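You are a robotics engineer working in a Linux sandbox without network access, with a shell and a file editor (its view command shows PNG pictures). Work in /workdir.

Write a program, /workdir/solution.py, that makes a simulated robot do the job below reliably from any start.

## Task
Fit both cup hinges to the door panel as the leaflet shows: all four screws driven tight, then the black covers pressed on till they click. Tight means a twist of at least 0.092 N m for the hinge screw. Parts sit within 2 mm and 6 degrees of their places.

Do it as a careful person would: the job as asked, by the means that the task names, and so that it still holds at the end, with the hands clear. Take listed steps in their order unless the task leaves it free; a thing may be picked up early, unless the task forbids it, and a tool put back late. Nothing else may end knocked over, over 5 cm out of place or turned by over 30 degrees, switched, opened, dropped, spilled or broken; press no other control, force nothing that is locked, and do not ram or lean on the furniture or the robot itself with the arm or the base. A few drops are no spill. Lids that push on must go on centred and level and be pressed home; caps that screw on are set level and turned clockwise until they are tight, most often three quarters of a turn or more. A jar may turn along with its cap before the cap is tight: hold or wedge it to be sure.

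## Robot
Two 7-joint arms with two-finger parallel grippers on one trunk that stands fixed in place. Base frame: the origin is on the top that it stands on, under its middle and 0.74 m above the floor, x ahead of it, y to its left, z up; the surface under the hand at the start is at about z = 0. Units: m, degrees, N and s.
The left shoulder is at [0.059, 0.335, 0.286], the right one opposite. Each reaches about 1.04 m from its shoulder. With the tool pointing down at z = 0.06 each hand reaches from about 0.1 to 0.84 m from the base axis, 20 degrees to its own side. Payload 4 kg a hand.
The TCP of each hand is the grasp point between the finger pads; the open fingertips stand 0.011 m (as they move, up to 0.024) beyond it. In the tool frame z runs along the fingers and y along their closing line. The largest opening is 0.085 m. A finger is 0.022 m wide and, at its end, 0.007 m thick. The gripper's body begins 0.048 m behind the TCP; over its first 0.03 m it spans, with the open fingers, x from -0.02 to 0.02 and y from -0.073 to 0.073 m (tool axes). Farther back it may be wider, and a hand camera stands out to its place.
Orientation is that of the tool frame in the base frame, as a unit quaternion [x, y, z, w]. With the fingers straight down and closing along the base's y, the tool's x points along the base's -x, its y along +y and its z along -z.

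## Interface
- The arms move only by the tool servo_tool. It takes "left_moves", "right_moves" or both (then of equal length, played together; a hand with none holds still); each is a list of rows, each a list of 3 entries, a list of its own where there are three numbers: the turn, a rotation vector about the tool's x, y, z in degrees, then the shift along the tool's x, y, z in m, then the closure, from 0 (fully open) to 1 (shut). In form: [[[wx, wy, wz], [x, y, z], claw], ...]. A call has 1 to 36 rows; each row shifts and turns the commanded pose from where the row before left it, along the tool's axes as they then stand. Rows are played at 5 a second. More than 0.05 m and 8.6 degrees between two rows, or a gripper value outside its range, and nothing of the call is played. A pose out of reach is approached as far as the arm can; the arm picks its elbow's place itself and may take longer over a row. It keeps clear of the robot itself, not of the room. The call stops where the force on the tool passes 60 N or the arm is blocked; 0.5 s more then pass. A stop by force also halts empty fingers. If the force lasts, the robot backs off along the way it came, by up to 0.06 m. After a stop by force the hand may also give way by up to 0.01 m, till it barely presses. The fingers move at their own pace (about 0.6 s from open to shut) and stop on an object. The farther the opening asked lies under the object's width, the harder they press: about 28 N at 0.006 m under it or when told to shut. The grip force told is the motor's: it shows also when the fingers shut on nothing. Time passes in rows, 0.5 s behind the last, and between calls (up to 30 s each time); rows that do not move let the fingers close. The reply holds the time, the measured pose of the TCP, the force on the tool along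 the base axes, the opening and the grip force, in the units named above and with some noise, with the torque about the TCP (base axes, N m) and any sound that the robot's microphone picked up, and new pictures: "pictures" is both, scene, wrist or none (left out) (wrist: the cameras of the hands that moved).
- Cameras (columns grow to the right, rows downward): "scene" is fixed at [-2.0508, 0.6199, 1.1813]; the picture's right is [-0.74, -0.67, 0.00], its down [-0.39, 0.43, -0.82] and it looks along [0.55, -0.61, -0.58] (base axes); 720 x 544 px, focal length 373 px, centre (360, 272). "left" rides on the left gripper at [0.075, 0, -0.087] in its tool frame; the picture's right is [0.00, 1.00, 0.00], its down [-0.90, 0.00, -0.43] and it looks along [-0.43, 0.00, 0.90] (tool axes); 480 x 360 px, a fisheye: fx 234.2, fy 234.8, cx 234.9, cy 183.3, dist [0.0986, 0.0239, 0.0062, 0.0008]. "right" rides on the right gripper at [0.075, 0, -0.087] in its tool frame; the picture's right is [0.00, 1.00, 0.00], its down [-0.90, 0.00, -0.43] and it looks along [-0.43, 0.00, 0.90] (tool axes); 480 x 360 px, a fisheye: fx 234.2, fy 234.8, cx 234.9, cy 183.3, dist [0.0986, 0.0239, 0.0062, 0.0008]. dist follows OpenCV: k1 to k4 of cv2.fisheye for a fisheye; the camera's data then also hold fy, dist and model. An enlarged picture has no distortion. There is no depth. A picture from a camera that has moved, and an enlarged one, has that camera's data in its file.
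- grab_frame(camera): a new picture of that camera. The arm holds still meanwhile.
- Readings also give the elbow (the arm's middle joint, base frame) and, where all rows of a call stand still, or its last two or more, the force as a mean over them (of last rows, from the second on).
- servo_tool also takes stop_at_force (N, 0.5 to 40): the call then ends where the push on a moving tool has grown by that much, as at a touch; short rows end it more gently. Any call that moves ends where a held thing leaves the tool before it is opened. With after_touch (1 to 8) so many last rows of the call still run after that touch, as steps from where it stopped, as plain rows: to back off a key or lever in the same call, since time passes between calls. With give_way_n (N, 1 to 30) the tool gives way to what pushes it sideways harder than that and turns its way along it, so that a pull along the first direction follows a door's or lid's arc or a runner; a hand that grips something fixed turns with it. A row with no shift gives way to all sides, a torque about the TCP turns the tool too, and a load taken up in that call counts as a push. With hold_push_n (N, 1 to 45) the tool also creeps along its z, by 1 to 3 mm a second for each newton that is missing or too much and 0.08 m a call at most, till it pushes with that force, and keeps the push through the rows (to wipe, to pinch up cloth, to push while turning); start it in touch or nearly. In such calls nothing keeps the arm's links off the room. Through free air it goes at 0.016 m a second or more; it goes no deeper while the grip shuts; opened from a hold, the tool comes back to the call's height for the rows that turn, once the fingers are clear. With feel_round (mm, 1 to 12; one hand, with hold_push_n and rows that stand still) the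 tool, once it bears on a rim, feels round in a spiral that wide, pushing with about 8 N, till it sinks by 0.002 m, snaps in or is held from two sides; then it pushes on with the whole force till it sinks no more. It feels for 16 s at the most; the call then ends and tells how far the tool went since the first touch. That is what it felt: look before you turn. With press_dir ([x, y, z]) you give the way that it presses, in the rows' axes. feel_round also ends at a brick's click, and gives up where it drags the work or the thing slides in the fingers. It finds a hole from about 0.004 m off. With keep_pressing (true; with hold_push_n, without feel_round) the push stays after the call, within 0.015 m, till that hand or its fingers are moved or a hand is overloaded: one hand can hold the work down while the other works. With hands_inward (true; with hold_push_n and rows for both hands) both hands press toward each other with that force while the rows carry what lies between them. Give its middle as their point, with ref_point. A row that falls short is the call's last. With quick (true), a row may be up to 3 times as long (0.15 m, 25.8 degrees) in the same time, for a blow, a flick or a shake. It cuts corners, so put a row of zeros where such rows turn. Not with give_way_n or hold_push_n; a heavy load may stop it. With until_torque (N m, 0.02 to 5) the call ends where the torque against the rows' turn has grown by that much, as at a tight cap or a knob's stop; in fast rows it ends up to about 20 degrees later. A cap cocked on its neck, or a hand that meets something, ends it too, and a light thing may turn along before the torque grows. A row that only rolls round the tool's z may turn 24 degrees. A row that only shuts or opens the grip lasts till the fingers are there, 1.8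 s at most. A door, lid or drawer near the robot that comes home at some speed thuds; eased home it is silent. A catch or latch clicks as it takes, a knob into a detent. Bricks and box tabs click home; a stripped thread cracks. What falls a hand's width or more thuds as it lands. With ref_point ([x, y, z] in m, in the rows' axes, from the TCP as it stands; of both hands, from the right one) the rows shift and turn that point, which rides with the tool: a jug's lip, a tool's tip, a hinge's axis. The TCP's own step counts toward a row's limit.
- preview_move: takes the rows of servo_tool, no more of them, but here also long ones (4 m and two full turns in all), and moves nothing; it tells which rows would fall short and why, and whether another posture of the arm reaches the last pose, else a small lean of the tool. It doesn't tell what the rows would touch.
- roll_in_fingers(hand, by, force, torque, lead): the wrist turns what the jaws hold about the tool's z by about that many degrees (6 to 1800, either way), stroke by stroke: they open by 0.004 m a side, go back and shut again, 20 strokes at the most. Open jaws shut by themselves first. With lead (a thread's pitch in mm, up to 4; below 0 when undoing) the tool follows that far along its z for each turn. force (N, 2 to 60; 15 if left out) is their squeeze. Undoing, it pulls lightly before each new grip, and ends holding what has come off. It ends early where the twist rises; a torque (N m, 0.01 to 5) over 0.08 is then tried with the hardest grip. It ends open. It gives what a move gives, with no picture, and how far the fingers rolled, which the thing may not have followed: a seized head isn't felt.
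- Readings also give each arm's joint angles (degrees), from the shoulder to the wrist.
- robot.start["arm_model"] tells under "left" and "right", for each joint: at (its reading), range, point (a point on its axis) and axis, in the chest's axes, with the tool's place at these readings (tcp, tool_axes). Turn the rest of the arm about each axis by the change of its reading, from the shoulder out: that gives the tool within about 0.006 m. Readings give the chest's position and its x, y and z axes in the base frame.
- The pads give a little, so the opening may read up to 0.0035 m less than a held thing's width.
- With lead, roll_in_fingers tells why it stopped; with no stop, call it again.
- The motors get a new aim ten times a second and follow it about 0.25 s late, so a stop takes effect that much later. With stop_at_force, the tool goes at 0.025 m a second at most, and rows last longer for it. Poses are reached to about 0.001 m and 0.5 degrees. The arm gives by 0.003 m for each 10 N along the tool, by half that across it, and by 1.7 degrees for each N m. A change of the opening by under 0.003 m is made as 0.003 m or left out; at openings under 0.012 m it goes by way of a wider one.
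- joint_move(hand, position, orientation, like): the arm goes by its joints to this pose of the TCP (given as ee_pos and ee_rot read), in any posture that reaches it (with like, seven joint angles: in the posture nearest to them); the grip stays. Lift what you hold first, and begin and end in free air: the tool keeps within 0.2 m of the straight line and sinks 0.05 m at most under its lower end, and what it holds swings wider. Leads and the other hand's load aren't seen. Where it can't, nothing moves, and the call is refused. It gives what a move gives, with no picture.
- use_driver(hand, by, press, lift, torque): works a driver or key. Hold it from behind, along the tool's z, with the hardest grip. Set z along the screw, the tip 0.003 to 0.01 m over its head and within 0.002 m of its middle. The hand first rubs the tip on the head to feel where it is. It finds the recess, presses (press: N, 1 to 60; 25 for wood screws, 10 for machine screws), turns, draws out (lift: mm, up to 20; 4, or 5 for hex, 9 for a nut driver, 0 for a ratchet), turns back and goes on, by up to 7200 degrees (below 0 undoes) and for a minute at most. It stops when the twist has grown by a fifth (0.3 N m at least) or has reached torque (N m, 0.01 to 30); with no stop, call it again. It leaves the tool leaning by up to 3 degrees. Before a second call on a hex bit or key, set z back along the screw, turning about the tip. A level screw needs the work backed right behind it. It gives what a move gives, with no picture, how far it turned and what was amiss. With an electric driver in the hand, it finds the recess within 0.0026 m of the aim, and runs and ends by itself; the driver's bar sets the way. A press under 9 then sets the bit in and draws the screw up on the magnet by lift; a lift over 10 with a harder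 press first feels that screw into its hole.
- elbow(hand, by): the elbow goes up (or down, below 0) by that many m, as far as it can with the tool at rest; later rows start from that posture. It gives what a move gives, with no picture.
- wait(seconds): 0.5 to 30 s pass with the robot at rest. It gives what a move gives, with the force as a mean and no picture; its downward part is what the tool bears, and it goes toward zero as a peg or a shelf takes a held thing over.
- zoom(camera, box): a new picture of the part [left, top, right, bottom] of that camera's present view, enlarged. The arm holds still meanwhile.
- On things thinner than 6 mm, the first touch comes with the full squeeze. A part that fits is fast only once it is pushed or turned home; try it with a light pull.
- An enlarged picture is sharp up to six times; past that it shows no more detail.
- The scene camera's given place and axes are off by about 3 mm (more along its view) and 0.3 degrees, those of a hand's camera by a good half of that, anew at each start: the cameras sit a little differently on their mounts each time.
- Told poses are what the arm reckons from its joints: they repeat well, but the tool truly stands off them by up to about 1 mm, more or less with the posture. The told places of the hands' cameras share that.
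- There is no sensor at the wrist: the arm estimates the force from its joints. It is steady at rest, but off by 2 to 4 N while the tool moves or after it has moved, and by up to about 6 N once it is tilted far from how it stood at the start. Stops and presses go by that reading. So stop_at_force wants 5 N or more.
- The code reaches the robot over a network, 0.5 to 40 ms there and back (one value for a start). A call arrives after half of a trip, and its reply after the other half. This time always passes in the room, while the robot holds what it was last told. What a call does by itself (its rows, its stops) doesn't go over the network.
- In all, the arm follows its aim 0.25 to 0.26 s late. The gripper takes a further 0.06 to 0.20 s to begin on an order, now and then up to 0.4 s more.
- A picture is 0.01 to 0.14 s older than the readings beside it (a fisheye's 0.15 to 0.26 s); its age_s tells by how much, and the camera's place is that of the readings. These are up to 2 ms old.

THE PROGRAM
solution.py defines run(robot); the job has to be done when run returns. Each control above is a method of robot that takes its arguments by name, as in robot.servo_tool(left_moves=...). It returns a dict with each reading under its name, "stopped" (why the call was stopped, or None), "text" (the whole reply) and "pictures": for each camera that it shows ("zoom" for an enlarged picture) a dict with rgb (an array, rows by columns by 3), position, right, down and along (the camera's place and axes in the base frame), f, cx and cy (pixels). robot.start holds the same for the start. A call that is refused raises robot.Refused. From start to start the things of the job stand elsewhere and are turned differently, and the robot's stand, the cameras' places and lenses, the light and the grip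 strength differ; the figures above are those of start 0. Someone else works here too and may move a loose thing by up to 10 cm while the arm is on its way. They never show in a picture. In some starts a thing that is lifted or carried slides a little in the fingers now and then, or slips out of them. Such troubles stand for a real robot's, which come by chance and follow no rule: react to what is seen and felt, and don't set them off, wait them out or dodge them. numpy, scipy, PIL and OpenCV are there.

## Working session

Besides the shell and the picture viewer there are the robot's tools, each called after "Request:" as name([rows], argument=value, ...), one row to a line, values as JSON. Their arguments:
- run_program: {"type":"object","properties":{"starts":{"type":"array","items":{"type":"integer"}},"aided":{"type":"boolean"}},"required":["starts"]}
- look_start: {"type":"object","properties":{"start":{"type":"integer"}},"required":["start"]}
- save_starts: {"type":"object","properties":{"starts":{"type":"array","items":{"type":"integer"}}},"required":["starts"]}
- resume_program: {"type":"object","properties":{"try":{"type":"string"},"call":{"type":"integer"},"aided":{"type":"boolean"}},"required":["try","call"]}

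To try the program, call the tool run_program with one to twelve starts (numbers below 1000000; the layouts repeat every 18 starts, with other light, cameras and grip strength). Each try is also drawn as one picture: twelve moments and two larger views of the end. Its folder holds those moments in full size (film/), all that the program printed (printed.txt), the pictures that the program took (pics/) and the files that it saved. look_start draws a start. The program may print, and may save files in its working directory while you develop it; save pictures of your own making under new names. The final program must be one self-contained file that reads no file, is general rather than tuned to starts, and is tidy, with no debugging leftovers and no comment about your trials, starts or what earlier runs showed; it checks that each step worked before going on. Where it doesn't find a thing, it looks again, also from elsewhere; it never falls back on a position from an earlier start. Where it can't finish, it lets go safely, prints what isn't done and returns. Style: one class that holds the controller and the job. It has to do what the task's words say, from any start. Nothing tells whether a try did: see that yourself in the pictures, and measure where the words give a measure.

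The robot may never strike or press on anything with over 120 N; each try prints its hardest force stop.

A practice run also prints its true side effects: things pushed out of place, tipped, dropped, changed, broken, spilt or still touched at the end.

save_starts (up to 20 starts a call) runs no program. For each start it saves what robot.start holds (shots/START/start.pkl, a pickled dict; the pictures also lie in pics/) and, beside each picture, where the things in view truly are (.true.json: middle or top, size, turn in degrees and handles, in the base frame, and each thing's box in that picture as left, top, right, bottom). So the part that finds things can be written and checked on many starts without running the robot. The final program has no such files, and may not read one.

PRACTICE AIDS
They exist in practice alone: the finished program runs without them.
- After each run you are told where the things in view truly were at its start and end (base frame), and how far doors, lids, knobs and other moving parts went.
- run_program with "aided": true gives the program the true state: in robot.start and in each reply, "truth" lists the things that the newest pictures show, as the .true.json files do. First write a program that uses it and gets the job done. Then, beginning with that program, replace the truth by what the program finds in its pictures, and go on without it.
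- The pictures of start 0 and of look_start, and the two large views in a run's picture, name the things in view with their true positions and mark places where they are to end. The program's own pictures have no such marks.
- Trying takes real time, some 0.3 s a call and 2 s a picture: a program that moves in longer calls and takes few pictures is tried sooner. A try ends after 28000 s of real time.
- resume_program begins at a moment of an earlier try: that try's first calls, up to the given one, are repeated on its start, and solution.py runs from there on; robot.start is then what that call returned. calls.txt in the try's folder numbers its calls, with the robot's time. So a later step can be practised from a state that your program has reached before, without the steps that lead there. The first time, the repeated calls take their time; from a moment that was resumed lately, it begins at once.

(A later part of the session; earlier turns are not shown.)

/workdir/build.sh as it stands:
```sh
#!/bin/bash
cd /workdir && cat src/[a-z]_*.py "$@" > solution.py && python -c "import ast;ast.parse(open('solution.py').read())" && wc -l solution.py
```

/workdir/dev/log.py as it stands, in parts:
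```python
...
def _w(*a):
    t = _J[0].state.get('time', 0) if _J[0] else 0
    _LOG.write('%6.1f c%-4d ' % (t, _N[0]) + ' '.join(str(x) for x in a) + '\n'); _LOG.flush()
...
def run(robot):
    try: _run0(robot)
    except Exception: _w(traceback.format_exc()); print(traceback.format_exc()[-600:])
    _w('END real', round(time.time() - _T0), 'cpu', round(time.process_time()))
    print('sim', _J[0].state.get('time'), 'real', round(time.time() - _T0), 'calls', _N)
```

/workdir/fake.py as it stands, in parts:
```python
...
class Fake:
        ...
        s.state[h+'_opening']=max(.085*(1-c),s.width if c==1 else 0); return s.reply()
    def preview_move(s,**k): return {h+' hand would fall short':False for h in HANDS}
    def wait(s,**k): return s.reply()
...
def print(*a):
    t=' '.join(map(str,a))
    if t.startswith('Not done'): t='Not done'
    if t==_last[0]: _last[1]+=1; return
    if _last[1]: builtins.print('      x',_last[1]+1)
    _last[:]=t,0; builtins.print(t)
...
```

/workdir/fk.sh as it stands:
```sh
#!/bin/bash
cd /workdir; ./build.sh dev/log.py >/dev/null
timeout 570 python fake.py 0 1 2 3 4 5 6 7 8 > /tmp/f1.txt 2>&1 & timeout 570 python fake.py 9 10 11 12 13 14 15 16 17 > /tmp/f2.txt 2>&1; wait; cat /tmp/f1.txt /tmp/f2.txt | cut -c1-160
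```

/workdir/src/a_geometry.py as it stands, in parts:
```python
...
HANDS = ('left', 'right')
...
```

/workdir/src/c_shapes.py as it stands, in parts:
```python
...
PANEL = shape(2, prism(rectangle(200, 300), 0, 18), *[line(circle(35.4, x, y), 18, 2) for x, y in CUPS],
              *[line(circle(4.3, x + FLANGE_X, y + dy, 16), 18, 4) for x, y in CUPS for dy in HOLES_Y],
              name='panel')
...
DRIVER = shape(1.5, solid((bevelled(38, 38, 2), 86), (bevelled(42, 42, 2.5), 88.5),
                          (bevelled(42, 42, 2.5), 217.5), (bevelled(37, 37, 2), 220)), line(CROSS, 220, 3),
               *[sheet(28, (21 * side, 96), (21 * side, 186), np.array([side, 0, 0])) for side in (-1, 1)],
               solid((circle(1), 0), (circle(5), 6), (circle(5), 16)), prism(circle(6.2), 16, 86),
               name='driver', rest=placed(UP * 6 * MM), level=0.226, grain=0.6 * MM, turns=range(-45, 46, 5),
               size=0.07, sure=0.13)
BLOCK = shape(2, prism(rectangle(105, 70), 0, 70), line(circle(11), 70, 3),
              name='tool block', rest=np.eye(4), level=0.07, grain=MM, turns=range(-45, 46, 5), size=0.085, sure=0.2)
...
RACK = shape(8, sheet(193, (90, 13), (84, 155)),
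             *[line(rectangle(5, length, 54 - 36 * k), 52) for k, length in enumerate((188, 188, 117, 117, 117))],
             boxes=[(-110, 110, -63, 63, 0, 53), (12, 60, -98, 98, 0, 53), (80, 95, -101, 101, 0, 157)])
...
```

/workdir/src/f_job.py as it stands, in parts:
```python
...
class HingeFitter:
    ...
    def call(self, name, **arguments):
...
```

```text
truly, at the end (base frame, m): laminated door panel middle [0.331, 0.083, 0.009], turned -90.0 degrees; cup hinge middle [0.272, -0.194, 0.038], turned -8.0 degrees; cup hinge middle [0.471, -0.146, 0.038], turned 69.0 degrees; hinge screw middle [0.178, -0.122, 0.003], turned 104.0 degrees; hinge screw middle [0.301, -0.11, 0.003], turned 122.0 degrees; hinge screw middle [0.137, 0.002, 0.003], turned -150.0 degrees; hinge screw middle [0.205, -0.209, 0.003], turned 106.0 degrees; hinge cover middle [0.386, -0.169, 0.005], turned 3.0 degrees; hinge cover middle [0.118, -0.06, 0.005], turned 8.0 degrees; plywood drawer bottom middle [0.472, -0.37, 0.084], turned -90.0 degrees; electric cross screwdriver middle [0.43, 0.282, 0.159], turned 0.0 degrees; door hinges leaflet middle [0.625, 0.103, 0.133], turned -89.0 degrees; long divider middle [0.439, -0.37, 0.032], turned -90.0 degrees; way bar (green end pushed in: it drives in; red: o middle [0.43, 0.277, 0.108], slid to 0.005 (shut -0.005, open 0.005); long divider middle [0.403, -0.37, 0.032], turned -90.0 degrees; short divider middle [0.367, -0.37, 0.032], turned -90.0 degrees
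truly, parts that move: way bar (green end pushed in: it drives in; red: o slides from -5 (shut) to 5 (open) mm: 5 at the start, 5 to 5 on the way, 5 at the end
"solution.py", line 948, in travel
    if way and not self.would_fall_short(way.frames):
                   ~~~~~~~~~~~~~~~~~~~~~^^^^^^^^^^^^
  File "solution.py", line 943, in would_fall_short
    return self.call('preview_move', **{f'{self.hand}_moves': rows})[f'{self.hand} hand would fall short']
           ~~~~~~~~~^^^^^^^^^^^^^^^^^^^^^^^^^^^^^^^^^^^^^^^^^^^^^^^^
  File "solution.py", line 1677, in _call
    if r[f'{self.hand} hand would fall short']: _w('!! preview', r['text'][:200].replace('\n', ' '))
       ~^^^^^^^^^^^^^^^^^^^^^^^^^^^^^^^^^^^^^^
KeyError: 'right hand would fall short'

sim 5.1 real 3 calls [5, 0]

start 64: the program ran to its end; ended at 5 s after 5 calls; force stops 0; side effects: none; picture: runs/025_start64/film.png
truly, at the start (base frame, m): laminated door panel middle [0.386, 0.063, 0.009], turned -84.0 degrees; cup hinge middle [0.4, -0.194, 0.038], turned -17.0 degrees; cup hinge middle [0.556, -0.211, 0.038], turned 119.0 degrees; hinge screw middle [0.293, -0.193, 0.003], turned -23.0 degrees; hinge screw middle [0.129, 0.133, 0.003], turned -103.0 degrees; hinge screw middle [0.203, -0.168, 0.003], turned 28.0 degrees; hinge screw middle [0.15, -0.045, 0.003], turned 135.0 degrees; hinge cover middle [0.218, -0.055, 0.005], turned -157.0 degrees; hinge cover middle [0.278, -0.18, 0.005], turned -113.0 degrees; electric cross screwdriver middle [0.43, 0.282, 0.159], turned 0.0 degrees; plywood drawer bottom middle [0.472, -0.37, 0.084], turned -90.0 degrees; way bar (green end pushed in: it drives in; red: o middle [0.43, 0.277, 0.108], slid to 0.005 (shut -0.005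, open 0.005); long divider middle [0.439, -0.37, 0.032], turned -90.0 degrees; electric cross screwdriver shaft middle [0.43, 0.283, 0.055], turned to -0.0 degrees (shut 0.0, open 360.0); long divider middle [0.403, -0.37, 0.032], turned -90.0 degrees; short divider middle [0.367, -0.37, 0.032], turned -90.0 degrees
truly, at the end (base frame, m): laminated door panel middle [0.386, 0.063, 0.009], turned -84.0 degrees; cup hinge middle [0.4, -0.194, 0.038], turned -17.0 degrees; cup hinge middle [0.556, -0.211, 0.038], turned 119.0 degrees; hinge screw middle [0.293, -0.193, 0.003], turned -23.0 degrees; hinge screw middle [0.129, 0.133, 0.003], turned -103.0 degrees; hinge screw middle [0.203, -0.168, 0.003], turned 28.0 degrees; hinge screw middle [0.15, -0.045, 0.003], turned 135.0 degrees; hinge cover middle [0.218, -0.055, 0.005], turned -157.0 degrees; hinge cover middle [0.278, -0.18, 0.005], turned -113.0 degrees; electric cross screwdriver middle [0.43, 0.282, 0.159], turned 0.0 degrees; plywood drawer bottom middle [0.472, -0.37, 0.084], turned -90.0 degrees; way bar (green end pushed in: it drives in; red: o middle [0.43, 0.277, 0.108], slid to 0.005 (shut -0.005, open 0.005); long divider middle [0.439, -0.37, 0.032], turned -90.0 degrees; electric cross screwdriver shaft middle [0.43, 0.283, 0.055], turned to -0.0 degrees (shut 0.0, open 360.0); long divider middle [0.403, -0.37, 0.032], turned -90.0 degrees; short divider middle [0.367, -0.37, 0.032], turned -90.0 degrees
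truly, parts that move: way bar (green end pushed in: it drives in; red: o slides from -5 (shut) to 5 (open) mm: 5 at the start, 5 to 5 on the way, 5 at the end; electric cross screwdriver shaft turns from 0 (shut) to 360 (open) degrees: -0 at the start, -0 to -0 on the way, -0 at the end
"solution.py", line 948, in travel
    if way and not self.would_fall_short(way.frames):
                   ~~~~~~~~~~~~~~~~~~~~~^^^^^^^^^^^^
  File "solution.py", line 943, in would_fall_short
    return self.call('preview_move', **{f'{self.hand}_moves': rows})[f'{self.hand} hand would fall short']
           ~~~~~~~~~^^^^^^^^^^^^^^^^^^^^^^^^^^^^^^^^^^^^^^^^^^^^^^^^
  File "solution.py", line 1677, in _call
    if r[f'{self.hand} hand would fall short']: _w('!! preview', r['text'][:200].replace('\n', ' '))
       ~^^^^^^^^^^^^^^^^^^^^^^^^^^^^^^^^^^^^^^
KeyError: 'right hand would fall short'

sim 4.5 real 3 calls [5, 0]

start 65: the program ran to its end; ended at 6 s after 5 calls; force stops 0; side effects: none; picture: runs/025_start65/film.png
truly, at the start (base frame, m): laminated door panel middle [0.348, 0.057, 0.009], turned -83.0 degrees; cup hinge middle [0.287, -0.184, 0.038], turned -146.0 degrees; cup hinge middle [0.467, -0.23, 0.038], turned -9.0 degrees; hinge screw middle [0.181, -0.205, 0.003], turned 165.0 degrees; hinge screw middle [0.167, -0.094, 0.003], turned 110.0 degrees; hinge screw middle [0.098, 0.051, 0.004], turned -8.0 degrees; hinge screw middle [0.396, -0.145, 0.003], turned -161.0 degrees; hinge cover middle [0.2, -0.079, 0.005], turned -92.0 degrees; hinge cover middle [0.119, -0.074, 0.005], turned -23.0 degrees; electric cross screwdriver middle [0.43, 0.282, 0.159], turned 0.0 degrees; plywood drawer bottom middle [0.472, -0.37, 0.084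], turned -90.0 degrees; way bar (green end pushed in: it drives in; red: o middle [0.43, 0.277, 0.108], slid to 0.005 (shut -0.005, open 0.005); door hinges leaflet middle [0.607, 0.153, 0.133], turned -88.0 degrees; long divider middle [0.439, -0.37, 0.032], turned -90.0 degrees; electric cross screwdriver shaft middle [0.43, 0.283, 0.055], turned to -0.0 degrees (shut 0.0, open 360.0); long divider middle [0.403, -0.37, 0.032], turned -90.0 degrees
truly, at the end (base frame, m): laminated door panel middle [0.348, 0.057, 0.009], turned -83.0 degrees; cup hinge middle [0.287, -0.184, 0.038], turned -146.0 degrees; cup hinge middle [0.467, -0.23, 0.038], turned -9.0 degrees; hinge screw middle [0.181, -0.205, 0.003], turned 165.0 degrees; hinge screw middle [0.167, -0.094, 0.003], turned 110.0 degrees; hinge screw middle [0.098, 0.051, 0.004], turned -8.0 degrees; hinge screw middle [0.396, -0.145, 0.003], turned -161.0 degrees; hinge cover middle [0.2, -0.079, 0.005], turned -92.0 degrees; hinge cover middle [0.119, -0.074, 0.005], turned -23.0 degrees; electric cross screwdriver middle [0.43, 0.282, 0.159], turned 0.0 degrees; plywood drawer bottom middle [0.472, -0.37, 0.084], turned -90.0 degrees; way bar (green end pushed in: it drives in; red: o middle [0.43, 0.277, 0.108], slid to 0.005 (shut -0.005, open 0.005); door hinges leaflet middle [0.607, 0.153, 0.133], turned -88.0 degrees; long divider middle [0.439, -0.37, 0.032], turned -90.0 degrees; long divider middle [0.403, -0.37, 0.032], turned -90.0 degrees; short divider middle [0.367, -0.37, 0.032], turned -90.0 degrees
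truly, parts that move: way bar (green end pushed in: it drives in; red: o slides from -5 (shut) to 5 (open) mm: 5 at the start, 5 to 5 on the way, 5 at the end; electric cross screwdriver shaft turns from 0 (shut) to 360 (open) degrees: -0 at the start, -0 to -0 on the way, -0 at the end
"solution.py", line 948, in travel
    if way and not self.would_fall_short(way.frames):
                   ~~~~~~~~~~~~~~~~~~~~~^^^^^^^^^^^^
  File "solution.py", line 943, in would_fall_short
    return self.call('preview_move', **{f'{self.hand}_moves': rows})[f'{self.hand} hand would fall short']
           ~~~~~~~~~^^^^^^^^^^^^^^^^^^^^^^^^^^^^^^^^^^^^^^^^^^^^^^^^
  File "solution.py", line 1677, in _call
    if r[f'{self.hand} hand would fall short']: _w('!! preview', r['text'][:200].replace('\n', ' '))
       ~^^^^^^^^^^^^^^^^^^^^^^^^^^^^^^^^^^^^^^
KeyError: 'right hand would fall short'

sim 5.9 real 4 calls [5, 0]

start 66: the program ran to its end; ended at 5 s after 5 calls; force stops 0; side effects: none; picture: runs/025_start66/film.png
truly, at the start (base frame, m): laminated door panel middle [0.344, 0.069, 0.009], turned -91.0 degrees; cup hinge middle [0.478, -0.229, 0.038], turned 0.0 degrees; cup hinge middle [0.316, -0.223, 0.038], turned 77.0 degrees; hinge screw middle [0.282, -0.132, 0.004], turned 156.0 degrees; hinge screw middle [0.096, 0.116, 0.003], turned 41.0 degrees; hinge screw middle [0.232, -0.233, 0.003], turned 47.0 degrees; hinge screw middle [0.162, -0.123, 0.003], turned -87.0 degrees; hinge cover middle [0.213, -0.162, 0.005], turned 88.0 degrees; hinge cover middle [0.409, -0.159, 0.005], turned 148.0 degrees; plywood drawer bottom middle [0.472, -0.37, 0.084], turned -90.0 degrees; electric cross screwdriver middle [0.43, 0.282, 0.159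], turned 0.0 degrees; way bar (green end pushed in: it drives in; red: o middle [0.43, 0.277, 0.108], slid to 0.005 (shut -0.005, open 0.005); long divider middle [0.439, -0.37, 0.032], turned -90.0 degrees; long divider middle [0.403, -0.37, 0.032], turned -90.0 degrees; short divider middle [0.367, -0.37, 0.032], turned -90.0 degrees; door hinges leaflet middle [0.613, 0.068, 0.133], turned -86.0 degrees
truly, at the end (base frame, m): laminated door panel middle [0.344, 0.069, 0.009], turned -91.0 degrees; cup hinge middle [0.478, -0.229, 0.038], turned 0.0 degrees; cup hinge middle [0.316, -0.223, 0.038], turned 77.0 degrees; hinge screw middle [0.282, -0.132, 0.004], turned 156.0 degrees; hinge screw middle [0.096, 0.116, 0.003], turned 41.0 degrees; hinge screw middle [0.232, -0.233, 0.003], turned 47.0 degrees; hinge screw middle [0.162, -0.123, 0.003], turned -87.0 degrees; hinge cover middle [0.213, -0.162, 0.005], turned 88.0 degrees; hinge cover middle [0.409, -0.159, 0.005], turned 148.0 degrees; electric cross screwdriver middle [0.43, 0.282, 0.159], turned 0.0 degrees; plywood drawer bottom middle [0.472, -0.37, 0.084], turned -90.0 degrees; way bar (green end pushed in: it drives in; red: o middle [0.43, 0.277, 0.108], slid to 0.005 (shut -0.005, open 0.005); door hinges leaflet middle [0.613, 0.068, 0.133], turned -86.0 degrees; long divider middle [0.439, -0.37, 0.032], turned -90.0 degrees; electric cross screwdriver shaft middle [0.43, 0.283, 0.055], turned to -0.0 degrees (shut 0.0, open 360.0); long divider middle [0.403, -0.37, 0.032], turned -90.0 degrees
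truly, parts that move: way bar (green end pushed in: it drives in; red: o slides from -5 (shut) to 5 (open) mm: 5 at the start, 5 to 5 on the way, 5 at the end; electric cross screwdriver shaft turns from 0 (shut) to 360 (open) degrees: -0 at the start, -0 to -0 on the way, -0 at the end
"solution.py", line 948, in travel
    if way and not self.would_fall_short(way.frames):
                   ~~~~~~~~~~~~~~~~~~~~~^^^^^^^^^^^^
  File "solution.py", line 943, in would_fall_short
    return self.call('preview_move', **{f'{self.hand}_moves': rows})[f'{self.hand} hand would fall short']
           ~~~~~~~~~^^^^^^^^^^^^^^^^^^^^^^^^^^^^^^^^^^^^^^^^^^^^^^^^
  File "solution.py", line 1677, in _call
    if r[f'{self.hand} hand would fall short']: _w('!! preview', r['text'][:200].replace('\n', ' '))
       ~^^^^^^^^^^^^^^^^^^^^^^^^^^^^^^^^^^^^^^
KeyError: 'right hand would fall short'

sim 4.7 real 2 calls [5, 0]

start 67: the program ran to its end; ended at 5 s after 5 calls; force stops 0; side effects: none; picture: runs/025_start67/film.png
truly, at the start (base frame, m): laminated door panel middle [0.371, 0.142, 0.009], turned -94.0 degrees; cup hinge middle [0.189, 0.039, 0.038], turned 120.0 degrees; cup hinge middle [0.57, -0.125, 0.038], turned -34.0 degrees; hinge screw middle [0.196, -0.03, 0.003], turned 111.0 degrees; hinge screw middle [0.124, 0.057, 0.014], turned -91.0 degrees; hinge screw middle [0.216, -0.092, 0.003], turned 155.0 degrees; hinge screw middle [0.139, 0.177, 0.003], turned 175.0 degrees; hinge cover middle [0.121, 0.04, 0.005], turned -109.0 degrees; hinge cover middle [0.241, -0.167, 0.005], turned 19.0 degrees; electric cross screwdriver middle [0.43, 0.382, 0.159], turned 0.0 degrees; way bar (green end pushed in: it drives in; red: o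 middle [0.43, 0.377, 0.108], slid to 0.005 (shut -0.005, open 0.005); electric cross screwdriver shaft middle [0.43, 0.383, 0.055], turned to -0.0 degrees (shut 0.0, open 360.0); tool block middle [0.43, 0.383, 0.035], turned 0.0 degrees; door hinges leaflet middle [0.608, 0.187, 0.133], turned -86.0 degrees; plywood drawer bottom middle [0.472, -0.27, 0.084], turned -90.0 degrees; cross screwdriver middle [0.35, 0.463, 0.015], turned 0.0 degrees
truly, at the end (base frame, m): laminated door panel middle [0.371, 0.142, 0.009], turned -94.0 degrees; cup hinge middle [0.189, 0.039, 0.038], turned 120.0 degrees; cup hinge middle [0.57, -0.125, 0.038], turned -34.0 degrees; hinge screw middle [0.196, -0.03, 0.003], turned 111.0 degrees; hinge screw middle [0.124, 0.057, 0.014], turned -91.0 degrees; hinge screw middle [0.216, -0.092, 0.003], turned 155.0 degrees; hinge screw middle [0.139, 0.177, 0.003], turned 175.0 degrees; hinge cover middle [0.121, 0.04, 0.005], turned -109.0 degrees; hinge cover middle [0.241, -0.167, 0.005], turned 19.0 degrees; electric cross screwdriver middle [0.43, 0.382, 0.159], turned 0.0 degrees; way bar (green end pushed in: it drives in; red: o middle [0.43, 0.377, 0.108], slid to 0.005 (shut -0.005, open 0.005); electric cross screwdriver shaft middle [0.43, 0.383, 0.055], turned to -0.0 degrees (shut 0.0, open 360.0); plywood drawer bottom middle [0.472, -0.27, 0.084], turned -90.0 degrees; tool block middle [0.43, 0.383, 0.035], turned 0.0 degrees; door hinges leaflet middle [0.608, 0.187, 0.133], turned -86.0 degrees; long divider middle [0.439, -0.27, 0.032], turned -90.0 degrees
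truly, parts that move: way bar (green end pushed in: it drives in; red: o slides from -5 (shut) to 5 (open) mm: 5 at the start, 5 to 5 on the way, 5 at the end; electric cross screwdriver shaft turns from 0 (shut) to 360 (open) degrees: -0 at the start, -0 to -0 on the way, -0 at the end
"solution.py", line 948, in travel
    if way and not self.would_fall_short(way.frames):
                   ~~~~~~~~~~~~~~~~~~~~~^^^^^^^^^^^^
  File "solution.py", line 943, in would_fall_short
    return self.call('preview_move', **{f'{self.hand}_moves': rows})[f'{self.hand} hand would fall short']
           ~~~~~~~~~^^^^^^^^^^^^^^^^^^^^^^^^^^^^^^^^^^^^^^^^^^^^^^^^
  File "solution.py", line 1677, in _call
    if r[f'{self.hand} hand would fall short']: _w('!! preview', r['text'][:200].replace('\n', ' '))
       ~^^^^^^^^^^^^^^^^^^^^^^^^^^^^^^^^^^^^^^
KeyError: 'right hand would fall short'

sim 5.1 real 3 calls [5, 0]

start 68: the program ran to its end; ended at 5 s after 5 calls; force stops 0; side effects: none; picture: runs/025_start68/film.png
truly, at the start (base frame, m): laminated door panel middle [0.359, 0.072, 0.009], turned -87.0 degrees; cup hinge middle [0.242, -0.222, 0.038], turned -76.0 degrees; cup hinge middle [0.565, -0.22, 0.038], turned -43.0 degrees; hinge screw middle [0.128, -0.064, 0.003], turned 142.0 degrees; hinge screw middle [0.138, 0.05, 0.003], turned 154.0 degrees; hinge screw middle [0.182, -0.051, 0.003], turned -169.0 degrees; hinge screw middle [0.216, 0.146, 0.004], turned -12.0 degrees; hinge cover middle [0.255, -0.115, 0.005], turned 5.0 degrees; hinge cover middle [0.386, -0.17, 0.005], turned -175.0 degrees; electric cross screwdriver middle [0.43, 0.282, 0.159], turned 0.0 degrees; way bar (green end pushed in: it drives in; red: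 o middle [0.43, 0.277, 0.108], slid to 0.005 (shut -0.005, open 0.005); door hinges leaflet middle [0.6, 0.122, 0.133], turned -89.0 degrees; electric cross screwdriver shaft middle [0.43, 0.283, 0.055], turned to -0.0 degrees (shut 0.0, open 360.0); tool block middle [0.43, 0.283, 0.035], turned 0.0 degrees; plywood drawer bottom middle [0.472, -0.37, 0.084], turned -90.0 degrees; cross screwdriver middle [0.35, 0.363, 0.015], turned 0.0 degrees
truly, at the end (base frame, m): laminated door panel middle [0.359, 0.072, 0.009], turned -87.0 degrees; cup hinge middle [0.242, -0.222, 0.038], turned -76.0 degrees; cup hinge middle [0.565, -0.22, 0.038], turned -43.0 degrees; hinge screw middle [0.128, -0.064, 0.003], turned 142.0 degrees; hinge screw middle [0.138, 0.05, 0.003], turned 154.0 degrees; hinge screw middle [0.182, -0.051, 0.003], turned -169.0 degrees; hinge screw middle [0.216, 0.146, 0.004], turned -12.0 degrees; hinge cover middle [0.255, -0.115, 0.005], turned 5.0 degrees; hinge cover middle [0.386, -0.17, 0.005], turned -175.0 degrees; electric cross screwdriver middle [0.43, 0.282, 0.159], turned 0.0 degrees; way bar (green end pushed in: it drives in; red: o middle [0.43, 0.277, 0.108], slid to 0.005 (shut -0.005, open 0.005); door hinges leaflet middle [0.6, 0.122, 0.133], turned -89.0 degrees; electric cross screwdriver shaft middle [0.43, 0.283, 0.055], turned to -0.0 degrees (shut 0.0, open 360.0); plywood drawer bottom middle [0.472, -0.37, 0.084], turned -90.0 degrees; tool block middle [0.43, 0.283, 0.035], turned 0.0 degrees; long divider middle [0.403, -0.37, 0.032], turned -90.0 degrees
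truly, parts that move: way bar (green end pushed in: it drives in; red: o slides from -5 (shut) to 5 (open) mm: 5 at the start, 5 to 5 on the way, 5 at the end; electric cross screwdriver shaft turns from 0 (shut) to 360 (open) degrees: -0 at the start, -0 to -0 on the way, -0 at the end
"solution.py", line 948, in travel
    if way and not self.would_fall_short(way.frames):
                   ~~~~~~~~~~~~~~~~~~~~~^^^^^^^^^^^^
  File "solution.py", line 943, in would_fall_short
    return self.call('preview_move', **{f'{self.hand}_moves': rows})[f'{self.hand} hand would fall short']
           ~~~~~~~~~^^^^^^^^^^^^^^^^^^^^^^^^^^^^^^^^^^^^^^^^^^^^^^^^
  File "solution.py", line 1677, in _call
    if r[f'{self.hand} hand would fall short']: _w('!! preview', r['text'][:200].replace('\n', ' '))
       ~^^^^^^^^^^^^^^^^^^^^^^^^^^^^^^^^^^^^^^
KeyError: 'right hand would fall short'

sim 4.9 real 2 calls [5, 0]

start 69: the program ran to its end; ended at 6 s after 5 calls; force stops 0; side effects: none; picture: runs/025_start69/film.png
truly, at the start (base frame, m): laminated door panel middle [0.335, 0.107, 0.009], turned -86.0 degrees; cup hinge middle [0.505, -0.15, 0.038], turned 161.0 degrees; cup hinge middle [0.24, -0.099, 0.038], turned 1.0 degrees; hinge screw middle [0.19, 0.337, 0.003], turned -23.0 degrees; hinge screw middle [0.187, -0.116, 0.003], turned 95.0 degrees; hinge screw middle [0.115, -0.079, 0.003], turned 162.0 degrees; hinge screw middle [0.113, -0.112, 0.003], turned 68.0 degrees; hinge cover middle [0.073, 0.068, 0.005], turned -107.0 degrees; hinge cover middle [0.141, -0.018, 0.005], turned -1.0 degrees; plywood drawer bottom middle [0.422, -0.32, 0.084], turned -90.0 degrees; electric cross screwdriver middle [0.38, 0.332, 0.159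], turned 0.0 degrees; door hinges leaflet middle [0.576, 0.11, 0.133], turned -89.0 degrees; way bar (green end pushed in: it drives in; red: o middle [0.38, 0.327, 0.108], slid to 0.005 (shut -0.005, open 0.005); long divider middle [0.389, -0.32, 0.032], turned -90.0 degrees; long divider middle [0.353, -0.32, 0.032], turned -90.0 degrees; short divider middle [0.317, -0.32, 0.032], turned -90.0 degrees
truly, at the end (base frame, m): laminated door panel middle [0.335, 0.107, 0.009], turned -86.0 degrees; cup hinge middle [0.505, -0.15, 0.038], turned 161.0 degrees; cup hinge middle [0.24, -0.099, 0.038], turned 1.0 degrees; hinge screw middle [0.19, 0.337, 0.003], turned -23.0 degrees; hinge screw middle [0.187, -0.116, 0.003], turned 95.0 degrees; hinge screw middle [0.115, -0.079, 0.003], turned 162.0 degrees; hinge screw middle [0.113, -0.112, 0.003], turned 68.0 degrees; hinge cover middle [0.073, 0.068, 0.005], turned -107.0 degrees; hinge cover middle [0.141, -0.018, 0.005], turned -1.0 degrees; electric cross screwdriver middle [0.38, 0.332, 0.159], turned 0.0 degrees; plywood drawer bottom middle [0.422, -0.32, 0.084], turned -90.0 degrees; door hinges leaflet middle [0.576, 0.11, 0.133], turned -89.0 degrees; way bar (green end pushed in: it drives in; red: o middle [0.38, 0.327, 0.108], slid to 0.005 (shut -0.005, open 0.005); long divider middle [0.389, -0.32, 0.032], turned -90.0 degrees; long divider middle [0.353, -0.32, 0.032], turned -90.0 degrees; short divider middle [0.317, -0.32, 0.032], turned -90.0 degrees
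truly, parts that move: way bar (green end pushed in: it drives in; red: o slides from -5 (shut) to 5 (open) mm: 5 at the start, 5 to 5 on the way, 5 at the end
"solution.py", line 948, in travel
    if way and not self.would_fall_short(way.frames):
                   ~~~~~~~~~~~~~~~~~~~~~^^^^^^^^^^^^
  File "solution.py", line 943, in would_fall_short
    return self.call('preview_move', **{f'{self.hand}_moves': rows})[f'{self.hand} hand would fall short']
           ~~~~~~~~~^^^^^^^^^^^^^^^^^^^^^^^^^^^^^^^^^^^^^^^^^^^^^^^^
  File "solution.py", line 1677, in _call
    if r[f'{self.hand} hand would fall short']: _w('!! preview', r['text'][:200].replace('\n', ' '))
       ~^^^^^^^^^^^^^^^^^^^^^^^^^^^^^^^^^^^^^^
KeyError: 'right hand would fall short'

sim 5.3 real 3 calls [5, 0]

start 70: the program ran to its end; ended at 5 s after 5 calls; force stops 0; side effects: none; picture: runs/025_start70/film.png
truly, at the start (base frame, m): laminated door panel middle [0.363, 0.071, 0.009], turned -88.0 degrees; cup hinge middle [0.166, -0.131, 0.038], turned -156.0 degrees; cup hinge middle [0.445, -0.14, 0.038], turned -95.0 degrees; hinge screw middle [0.143, 0.235, 0.003], turned 94.0 degrees; hinge screw middle [0.138, 0.133, 0.004], turned 68.0 degrees; hinge screw middle [0.293, -0.133, 0.004], turned 47.0 degrees; hinge screw middle [0.323, -0.244, 0.004], turned -87.0 degrees; hinge cover middle [0.354, -0.174, 0.005], turned -88.0 degrees; hinge cover middle [0.07, 0.1, 0.005], turned -93.0 degrees; electric cross screwdriver middle [0.43, 0.282, 0.159], turned 0.0 degrees; way bar (green end pushed in: it drives in; red: o middle [0.43, 0.277, 0.108], slid to 0.005 (shut -0.005, open 0.005); electric cross screwdriver shaft middle [0.43, 0.283, 0.055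], turned to -0.0 degrees (shut 0.0, open 360.0); plywood drawer bottom middle [0.472, -0.37, 0.084], turned -90.0 degrees; tool block middle [0.43, 0.283, 0.035], turned 0.0 degrees; door hinges leaflet middle [0.629, 0.065, 0.133], turned -90.0 degrees; long divider middle [0.439, -0.37, 0.032], turned -90.0 degrees
truly, at the end (base frame, m): laminated door panel middle [0.363, 0.071, 0.009], turned -88.0 degrees; cup hinge middle [0.166, -0.131, 0.038], turned -156.0 degrees; cup hinge middle [0.445, -0.14, 0.038], turned -95.0 degrees; hinge screw middle [0.143, 0.235, 0.003], turned 94.0 degrees; hinge screw middle [0.138, 0.133, 0.004], turned 68.0 degrees; hinge screw middle [0.293, -0.133, 0.004], turned 47.0 degrees; hinge screw middle [0.323, -0.244, 0.004], turned -87.0 degrees; hinge cover middle [0.354, -0.174, 0.005], turned -88.0 degrees; hinge cover middle [0.07, 0.1, 0.005], turned -93.0 degrees; electric cross screwdriver middle [0.43, 0.282, 0.159], turned 0.0 degrees; way bar (green end pushed in: it drives in; red: o middle [0.43, 0.277, 0.108], slid to 0.005 (shut -0.005, open 0.005); plywood drawer bottom middle [0.472, -0.37, 0.084], turned -90.0 degrees; electric cross screwdriver shaft middle [0.43, 0.283, 0.055], turned to -0.0 degrees (shut 0.0, open 360.0); tool block middle [0.43, 0.283, 0.035], turned 0.0 degrees; long divider middle [0.439, -0.37, 0.032], turned -90.0 degrees; door hinges leaflet middle [0.629, 0.065, 0.133], turned -90.0 degrees
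truly, parts that move: way bar (green end pushed in: it drives in; red: o slides from -5 (shut) to 5 (open) mm: 5 at the start, 5 to 5 on the way, 5 at the end; electric cross screwdriver shaft turns from 0 (shut) to 360 (open) degrees: -0 at the start, -0 to -0 on the way, -0 at the end
"solution.py", line 948, in travel
    if way and not self.would_fall_short(way.frames):
                   ~~~~~~~~~~~~~~~~~~~~~^^^^^^^^^^^^
  File "solution.py", line 943, in would_fall_short
    return self.call('preview_move', **{f'{self.hand}_moves': rows})[f'{self.hand} hand would fall short']
           ~~~~~~~~~^^^^^^^^^^^^^^^^^^^^^^^^^^^^^^^^^^^^^^^^^^^^^^^^
  File "solution.py", line 1677, in _call
    if r[f'{self.hand} hand would fall short']: _w('!! preview', r['text'][:200].replace('\n', ' '))
       ~^^^^^^^^^^^^^^^^^^^^^^^^^^^^^^^^^^^^^^
KeyError: 'right hand would fall short'

sim 5.0 real 3 calls [5, 0]

start 71: the program ran to its end; ended at 6 s after 5 calls; force stops 0; side effects: none; picture: runs/025_start71/film.png
truly, at the start (base frame, m): laminated door panel middle [0.355, 0.065, 0.009], turned -90.0 degrees; cup hinge middle [0.344, -0.209, 0.038], turned -94.0 degrees; cup hinge middle [0.409, -0.146, 0.038], turned 61.0 degrees; hinge screw middle [0.142, 0.149, 0.003], turned -104.0 degrees; hinge screw middle [0.218, -0.085, 0.003], turned -170.0 degrees; hinge screw middle [0.232, 0.191, 0.003], turned -26.0 degrees; hinge screw middle [0.171, -0.096, 0.003], turned 145.0 degrees; hinge cover middle [0.289, -0.15, 0.005], turned -1.0 degrees; hinge cover middle [0.096, -0.109, 0.005], turned -109.0 degrees; plywood drawer bottom middle [0.472, -0.37, 0.084], turned -90.0 degrees; long divider middle [0.439, -0.37, 0.032], turned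 -90.0 degrees; long divider middle [0.403, -0.37, 0.032], turned -90.0 degrees; electric cross screwdriver middle [0.43, 0.282, 0.159], turned 0.0 degrees; door hinges leaflet middle [0.606, 0.122, 0.133], turned -91.0 degrees; short divider middle [0.367, -0.37, 0.032], turned -90.0 degrees; divider rack middle [0.385, -0.37, 0.013], turned -90.0 degrees
truly, at the end (base frame, m): laminated door panel middle [0.355, 0.065, 0.009], turned -90.0 degrees; cup hinge middle [0.344, -0.209, 0.038], turned -94.0 degrees; cup hinge middle [0.409, -0.146, 0.038], turned 61.0 degrees; hinge screw middle [0.142, 0.149, 0.003], turned -104.0 degrees; hinge screw middle [0.218, -0.085, 0.003], turned -170.0 degrees; hinge screw middle [0.232, 0.191, 0.003], turned -26.0 degrees; hinge screw middle [0.171, -0.096, 0.003], turned 145.0 degrees; hinge cover middle [0.289, -0.15, 0.005], turned -1.0 degrees; hinge cover middle [0.096, -0.109, 0.005], turned -109.0 degrees; plywood drawer bottom middle [0.472, -0.37, 0.084], turned -90.0 degrees; electric cross screwdriver middle [0.43, 0.282, 0.159], turned 0.0 degrees; door hinges leaflet middle [0.606, 0.122, 0.133], turned -91.0 degrees; long divider middle [0.439, -0.37, 0.032], turned -90.0 degrees; way bar (green end pushed in: it drives in; red: o middle [0.43, 0.277, 0.108], slid to 0.005 (shut -0.005, open 0.005); long divider middle [0.403, -0.37, 0.032], turned -90.0 degrees; short divider middle [0.367, -0.37, 0.032], turned -90.0 degrees
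truly, parts that move: way bar (green end pushed in: it drives in; red: o slides from -5 (shut) to 5 (open) mm: 5 at the start, 5 to 5 on the way, 5 at the end
"solution.py", line 948, in travel
    if way and not self.would_fall_short(way.frames):
                   ~~~~~~~~~~~~~~~~~~~~~^^^^^^^^^^^^
  File "solution.py", line 943, in would_fall_short
    return self.call('preview_move', **{f'{self.hand}_moves': rows})[f'{self.hand} hand would fall short']
           ~~~~~~~~~^^^^^^^^^^^^^^^^^^^^^^^^^^^^^^^^^^^^^^^^^^^^^^^^
  File "solution.py", line 1677, in _call
    if r[f'{self.hand} hand would fall short']: _w('!! preview', r['text'][:200].replace('\n', ' '))
       ~^^^^^^^^^^^^^^^^^^^^^^^^^^^^^^^^^^^^^^
KeyError: 'right hand would fall short'

sim 5.4 real 3 calls [5, 0]
```

```bash
cd /workdir && grep -rh -i "fall short" runs/02[1-4]*/printed.txt | cut -c1-420 | head -6
```

```text
left hand would fall short: row 1 (row 1: the arm would meet the other arm; short by 0.103 m and 0.0 degrees; another posture of the arm reaches the last pose)
{'stopped': None, 'left hand would fall short': 'row 1 (row 1: the arm would meet the other arm; short by 0.103 m and 0.0 degrees; another posture of the arm reaches the last pose)', 'truth': [{'name': 'laminated door panel', 'centre': [0.356, 0.064, 0.009], 'size': [0.3, 0.2, 0.018], 'yaw': -85.0, 'tilt': 0, 'foot_top_z': [0.0, 0.018]}, {'name': 'cup hinge', 'centre': [0.441, -0.015, 0.044], 'size': [0.06, 0.035, 0.
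```

```bash
cd /workdir && python - <<'EOF'
s=open('src/f_job.py').read()
s=s.replace("""        return self.call('preview_move', **{f'{self.hand}_moves': rows})[f'{self.hand} hand would fall short']""","""        return f'{self.hand} hand would fall short' in self.call('preview_move', **{f'{self.hand}_moves': rows})""")
open('src/f_job.py','w').write(s)
s=open('dev/log.py').read()
s=s.replace("if r[f'{self.hand} hand would fall short']: _w(","if f'{self.hand} hand would fall short' in r: _w(")
s=s.replace("print(traceback.format_exc()[-600:])","print(traceback.format_exc()[-120:])")
open('dev/log.py','w').write(s)
s=open('fake.py').read()
s=s.replace("return {h+' hand would fall short':False for h in HANDS}","return {}")
open('fake.py','w').write(s)
EOF
./build.sh dev/log.py
```

```text
1705 solution.py
```

Request:
run_program(starts=[60], aided=true)

```text
start 60: the program ran to its end; ended at 1331 s after 764 calls; force stops 0; side effects: none; picture: runs/026_start60/film.png
truly, at the start (base frame, m): laminated door panel middle [0.355, 0.065, 0.009], turned -86.0 degrees; cup hinge middle [0.53, -0.207, 0.038], turned 61.0 degrees; cup hinge middle [0.427, -0.214, 0.038], turned -16.0 degrees; hinge screw middle [0.121, -0.012, 0.003], turned -81.0 degrees; hinge screw middle [0.11, 0.125, 0.003], turned 150.0 degrees; hinge screw middle [0.257, -0.143, 0.004], turned -20.0 degrees; hinge screw middle [0.371, -0.123, 0.003], turned 90.0 degrees; hinge cover middle [0.131, -0.156, 0.005], turned 28.0 degrees; hinge cover middle [0.34, -0.204, 0.005], turned 50.0 degrees; plywood drawer bottom middle [0.472, -0.37, 0.084], turned -90.0 degrees; electric cross screwdriver middle [0.43, 0.282, 0.159], turned 0.0 degrees; long divider middle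 [0.439, -0.37, 0.032], turned -90.0 degrees; long divider middle [0.403, -0.37, 0.032], turned -90.0 degrees; short divider middle [0.367, -0.37, 0.032], turned -90.0 degrees; way bar (green end pushed in: it drives in; red: o middle [0.43, 0.277, 0.108], slid to 0.005 (shut -0.005, open 0.005); door hinges leaflet middle [0.626, 0.071, 0.133], turned -89.0 degrees
truly, at the end (base frame, m): laminated door panel middle [0.351, 0.065, 0.009], turned -85.0 degrees; cup hinge middle [0.435, -0.013, 0.044], turned -85.0 degrees; cup hinge middle [0.421, 0.156, 0.044], turned -86.0 degrees; hinge screw middle [0.427, -0.036, 0.015], turned -170.0 degrees; hinge screw middle [0.424, 0.009, 0.015], turned 136.0 degrees; hinge cover middle [0.131, -0.156, 0.005], turned 28.0 degrees; hinge cover middle [0.426, -0.014, 0.023], turned -85.0 degrees; oak drawer front middle [0.239, -0.615, 0.031], turned -90.0 degrees; left drawer side middle [0.381, -0.78, 0.031], turned -92.0 degrees; short divider middle [0.295, -0.37, 0.032], turned -90.0 degrees; short divider middle [0.331, -0.37, 0.032], turned -90.0 degrees; short divider middle [0.367, -0.37, 0.032], turned -90.0 degrees; plywood drawer bottom middle [0.472, -0.37, 0.084], turned -90.0 degrees; electric cross screwdriver middle [0.428, 0.284, 0.159], turned 0.0 degrees; long divider middle [0.403, -0.37, 0.032], turned -90.0 degrees; cross screwdriver middle [0.35, 0.363, 0.015], turned 0.0 degrees
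truly, parts that move: way bar (green end pushed in: it drives in; red: o slides from -5 (shut) to 5 (open) mm: 5 at the start, 5 to 5 on the way, 5 at the end; electric cross screwdriver shaft turns from 0 (shut) to 360 (open) degrees: -0 at the start, -15354.6 to -0 on the way, -15354.6 at the end
Trying to set the left screw of the right hinge: the screw did not go in.
Trying to tighten the right screw of the right hinge: the screw was not driven home.
Trying to tighten the right screw of the right hinge: the screw was not driven home.
Trying to tighten the right screw of the right hinge: the screw was not driven home.
Trying to press the cover on the left hinge: no way to take the cover was found.
Trying to press the cover on the left hinge: no way to take the cover was found.
Trying to press the cover on the left hinge: no way to take the cover was found.
Trying to press the cover on the left hinge: no way to take the cover was found.
Trying to press the cover on the left hinge: no way to take the cover was found.
Trying to press the cover on the left hinge: no way to take the cover was found.
Trying to press the cover on the left hinge: no way to take the cover was found.
Trying to press the cover on the left hinge: no way to take the cover was found.
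Trying to press the cover on the left hinge: no way to take the cover was found.
Trying to press the cover on the left hinge: no way to take the cover was found.
Trying to press the cover on the left hinge: no way to take the cover was found.
Trying to press the cover on the left hinge: no way to take the cover was found.
Trying to press the cover on the left hinge: no way to take the cover was found.
Trying to press the cover on the left hinge: no way to take the cover was found.
Trying to press the cover on the left hinge: no way to take the cover was found.
Trying to press the cover on the left hinge: no way to take the cover was found.
Not done: press the cover on the left hinge.
sim 1330.8 real 1126 calls [764, 139]
```

```bash
cd /workdir && cat > lg.sh <<'EOF'
#!/bin/bash
# lg.sh RUN [from] [to] : condensed log
f=$(ls -d /workdir/runs/$1*|head -1)/log.txt
grep -v -e 'thing PANEL' -e 'thing LEAF' -e 'thing RACK' -e 'thing SCREW_B' -e 'thing BLOCK' -e 'thing DRIVER' -e ' view ' -e 'look_at' -e ' choose ' -e '> release' -e '> locate' -e 'refine PANEL' -e 'sweep' -e '> park' -e '\* elbow' -e '> fetch' -e '> bring' -e '> take' -e '> withdraw' -e '\* servo_tool stop:  heard: None' -e ' text ' $f | awk -v a=${2:-0} -v b=${3:-99999} '$1>=a && $1<=b' | sed -e 's/stopped in row/row/; s/the force on the tool changed by as much as was asked; the//; s/heard: None//; s/turned None//; s/  */ /g; s/ from (.*//; s/ T \[.*//; s/\* servo_tool stop: row . of .*(/* (/' | cut -c1-${W:-170}
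EOF
./lg.sh 026 0 130 | grep -v ' at ' | head -60; grep -n -e TROUBLE -e FALSE runs/026_start60/log.txt | head -12 | cut -c1-150
```

```text
 11.4 c8 * joint_move stop: (270.2 -628.8 350.0|125 -0) F [0.0, 1.8, -0.3]
 11.4 c8 > calibrate r
 11.4 c10 fit v2 best_shift joined (272.0 -628.5 350.8|-55.1 0.1 -179.9) 0.28
 11.4 c10 mount (74.8 1.5 -86.8|90.1 0.0 -25.5)
 19.5 c12 > calibrate l
 19.5 c14 fit v4 best_shift joined (266.9 629.3 343.4|55.0 0.1 179.9) 0.31
 19.5 c14 mount (75.3 0.4 -92.8|90.1 0.1 -25.4)
 19.5 c14 > survey l
 19.5 c14 >> find l panel
 56.0 c54 >> find_furnishings l
 56.0 c54 fit v27 orange_handle ORANGE (433.3 280.0 6.0|0.0 0.0 0.0) 0.45 from 
 56.0 c54 >> find_parts l
 56.0 c54 thing HINGE (427.1 -214.3 0.0|73.4 0.0 0.0) 0.5 
 56.0 c54 thing HINGE (530.1 -206.9 0.0|150.4 0.0 0.0) 0.53 
 56.0 c54 thing COVER (132.4 -156.1 0.0|-62.2 0.0 0.0) 0.4 
 56.0 c54 thing COVER (339.5 -203.5 0.0|-40.4 0.0 0.0) 0.44 
 56.0 c54 thing SCREW (259.5 95.6 4.4|0.0 79.0 0.0) 0.04 
 56.0 c54 thing SCREW (428.3 141.2 22.4|0.0 79.0 0.0) 0.05 
 56.0 c54 thing SCREW (426.4 157.9 22.4|0.0 79.0 0.0) 0.04 
 56.0 c54 thing SCREW (444.1 156.0 22.4|0.0 79.0 0.0) 0.06 
 56.0 c54 thing SCREW (419.7 176.5 22.4|0.0 79.0 0.0) 0.04 
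 56.0 c54 thing SCREW (441.2 167.4 22.4|0.0 79.0 0.0) 0.05 
 56.0 c54 thing SCREW (415.5 223.1 4.4|0.0 79.0 0.0) 0.05 
 56.0 c54 thing SCREW (433.5 224.6 4.4|0.0 79.0 0.0) 0.05 
 56.0 c54 thing SCREW (532.0 265.6 4.4|0.0 79.0 0.0) 0.06 
 56.0 c54 thing SCREW (274.0 213.1 4.4|0.0 79.0 0.0) 0.07 
 56.0 c54 thing SCREW (323.5 216.1 4.4|0.0 79.0 0.0) 0.05 
 56.0 c54 thing SCREW (345.0 218.1 4.4|0.0 79.0 0.0) 0.06 
 56.0 c54 thing SCREW (387.5 221.1 4.4|0.0 79.0 0.0) 0.06 
 56.0 c54 thing SCREW (112.0 125.1 4.4|0.0 79.0 0.0) 0.22 
 56.0 c54 thing SCREW (255.5 0.1 4.4|0.0 79.0 0.0) 0.09 
 56.0 c54 thing SCREW (172.5 1.1 4.4|0.0 79.0 0.0) 0.07 
 56.0 c54 thing SCREW (254.5 21.1 4.4|0.0 79.0 0.0) 0.09 
 56.0 c54 thing SCREW (252.5 28.6 4.4|0.0 79.0 0.0) 0.09 
 56.0 c54 thing SCREW (250.0 31.6 4.4|0.0 79.0 0.0) 0.09 
 56.0 c54 thing SCREW (250.5 45.6 4.4|0.0 79.0 0.0) 0.09 
 56.0 c54 thing SCREW (261.5 69.6 4.4|0.0 79.0 0.0) 0.04 
 56.0 c54 thing SCREW (246.5 74.1 4.4|0.0 79.0 0.0) 0.08 
 56.0 c54 thing SCREW (244.5 102.1 4.4|0.0 79.0 0.0) 0.07 
 56.0 c54 thing SCREW (258.5 110.6 4.4|0.0 79.0 0.0) 0.04 
 56.0 c54 thing SCREW (244.5 119.6 4.4|0.0 79.0 0.0) 0.07 
 56.0 c54 thing SCREW (136.5 129.1 4.4|0.0 79.0 0.0) 0.05 
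 56.0 c54 thing SCREW (174.5 135.6 4.4|0.0 79.0 0.0) 0.05 
 56.0 c54 thing SCREW (210.5 136.1 4.4|0.0 79.0 0.0) 0.07 
 56.0 c54 thing SCREW (194.5 137.1 4.4|0.0 79.0 0.0) 0.08 
 56.0 c54 thing SCREW (256.0 138.1 4.4|0.0 79.0 0.0) 0.04 
 56.0 c54 thing SCREW (242.0 143.6 4.4|0.0 79.0 0.0) 0.06 
 56.0 c54 thing SCREW (242.5 164.1 4.4|0.0 79.0 0.0) 0.08 
 56.0 c54 thing SCREW (254.0 163.6 4.4|0.0 79.0 0.0) 0.05 
 56.0 c54 thing SCREW (239.5 183.1 4.4|0.0 79.0 0.0) 0.07 
 56.0 c54 thing SCREW (250.5 202.6 4.4|0.0 79.0 0.0) 0.05 
 56.0 c54 thing SCREW (104.0 -169.4 4.4|0.0 79.0 0.0) 0.05 
 56.0 c54 thing SCREW (150.0 -133.4 4.4|0.0 79.0 0.0) 0.05 
 56.0 c54 thing SCREW (270.0 -319.9 4.4|0.0 79.0 0.0) 0.05 
 56.0 c54 thing SCREW (254.5 -140.9 4.4|0.0 79.0 0.0) 0.18 
 56.0 c54 thing SCREW (300.5 -91.4 4.4|0.0 79.0 0.0) 0.03 
 56.0 c54 thing SCREW (261.5 -77.4 4.4|0.0 79.0 0.0) 0.1 
 56.0 c54 thing SCREW (272.5 -82.4 4.4|0.0 79.0 0.0) 0.05 
 56.0 c54 thing SCREW (257.0 -64.4 4.4|0.0 79.0 0.0) 0.08 
 56.0 c54 thing SCREW (272.5 -58.9 4.4|0.0 79.0 0.0) 0.04 
360: 503.4 c319  !! TROUBLE in insert : the screw did not go in
581: 860.7 c553  !! TROUBLE in drive_screw : the screw was not driven home
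617: 913.4 c582  !! TROUBLE in drive_screw : the screw was not driven home
653:1027.3 c603  !! TROUBLE in drive_screw : the screw was not driven home
853:1312.2 c759  !! TROUBLE in fetch : no way to take the cover was found
858:1312.2 c759  !! TROUBLE in fetch : no way to take the cover was found
863:1312.2 c759  !! TROUBLE in fetch : no way to take the cover was found
868:1312.2 c759  !! TROUBLE in fetch : no way to take the cover was found
878:1330.8 c764  !! TROUBLE in fetch : no way to take the cover was found
883:1330.8 c764  !! TROUBLE in fetch : no way to take the cover was found
888:1330.8 c764  !! TROUBLE in fetch : no way to take the cover was found
893:1330.8 c764  !! TROUBLE in fetch : no way to take the cover was found
```

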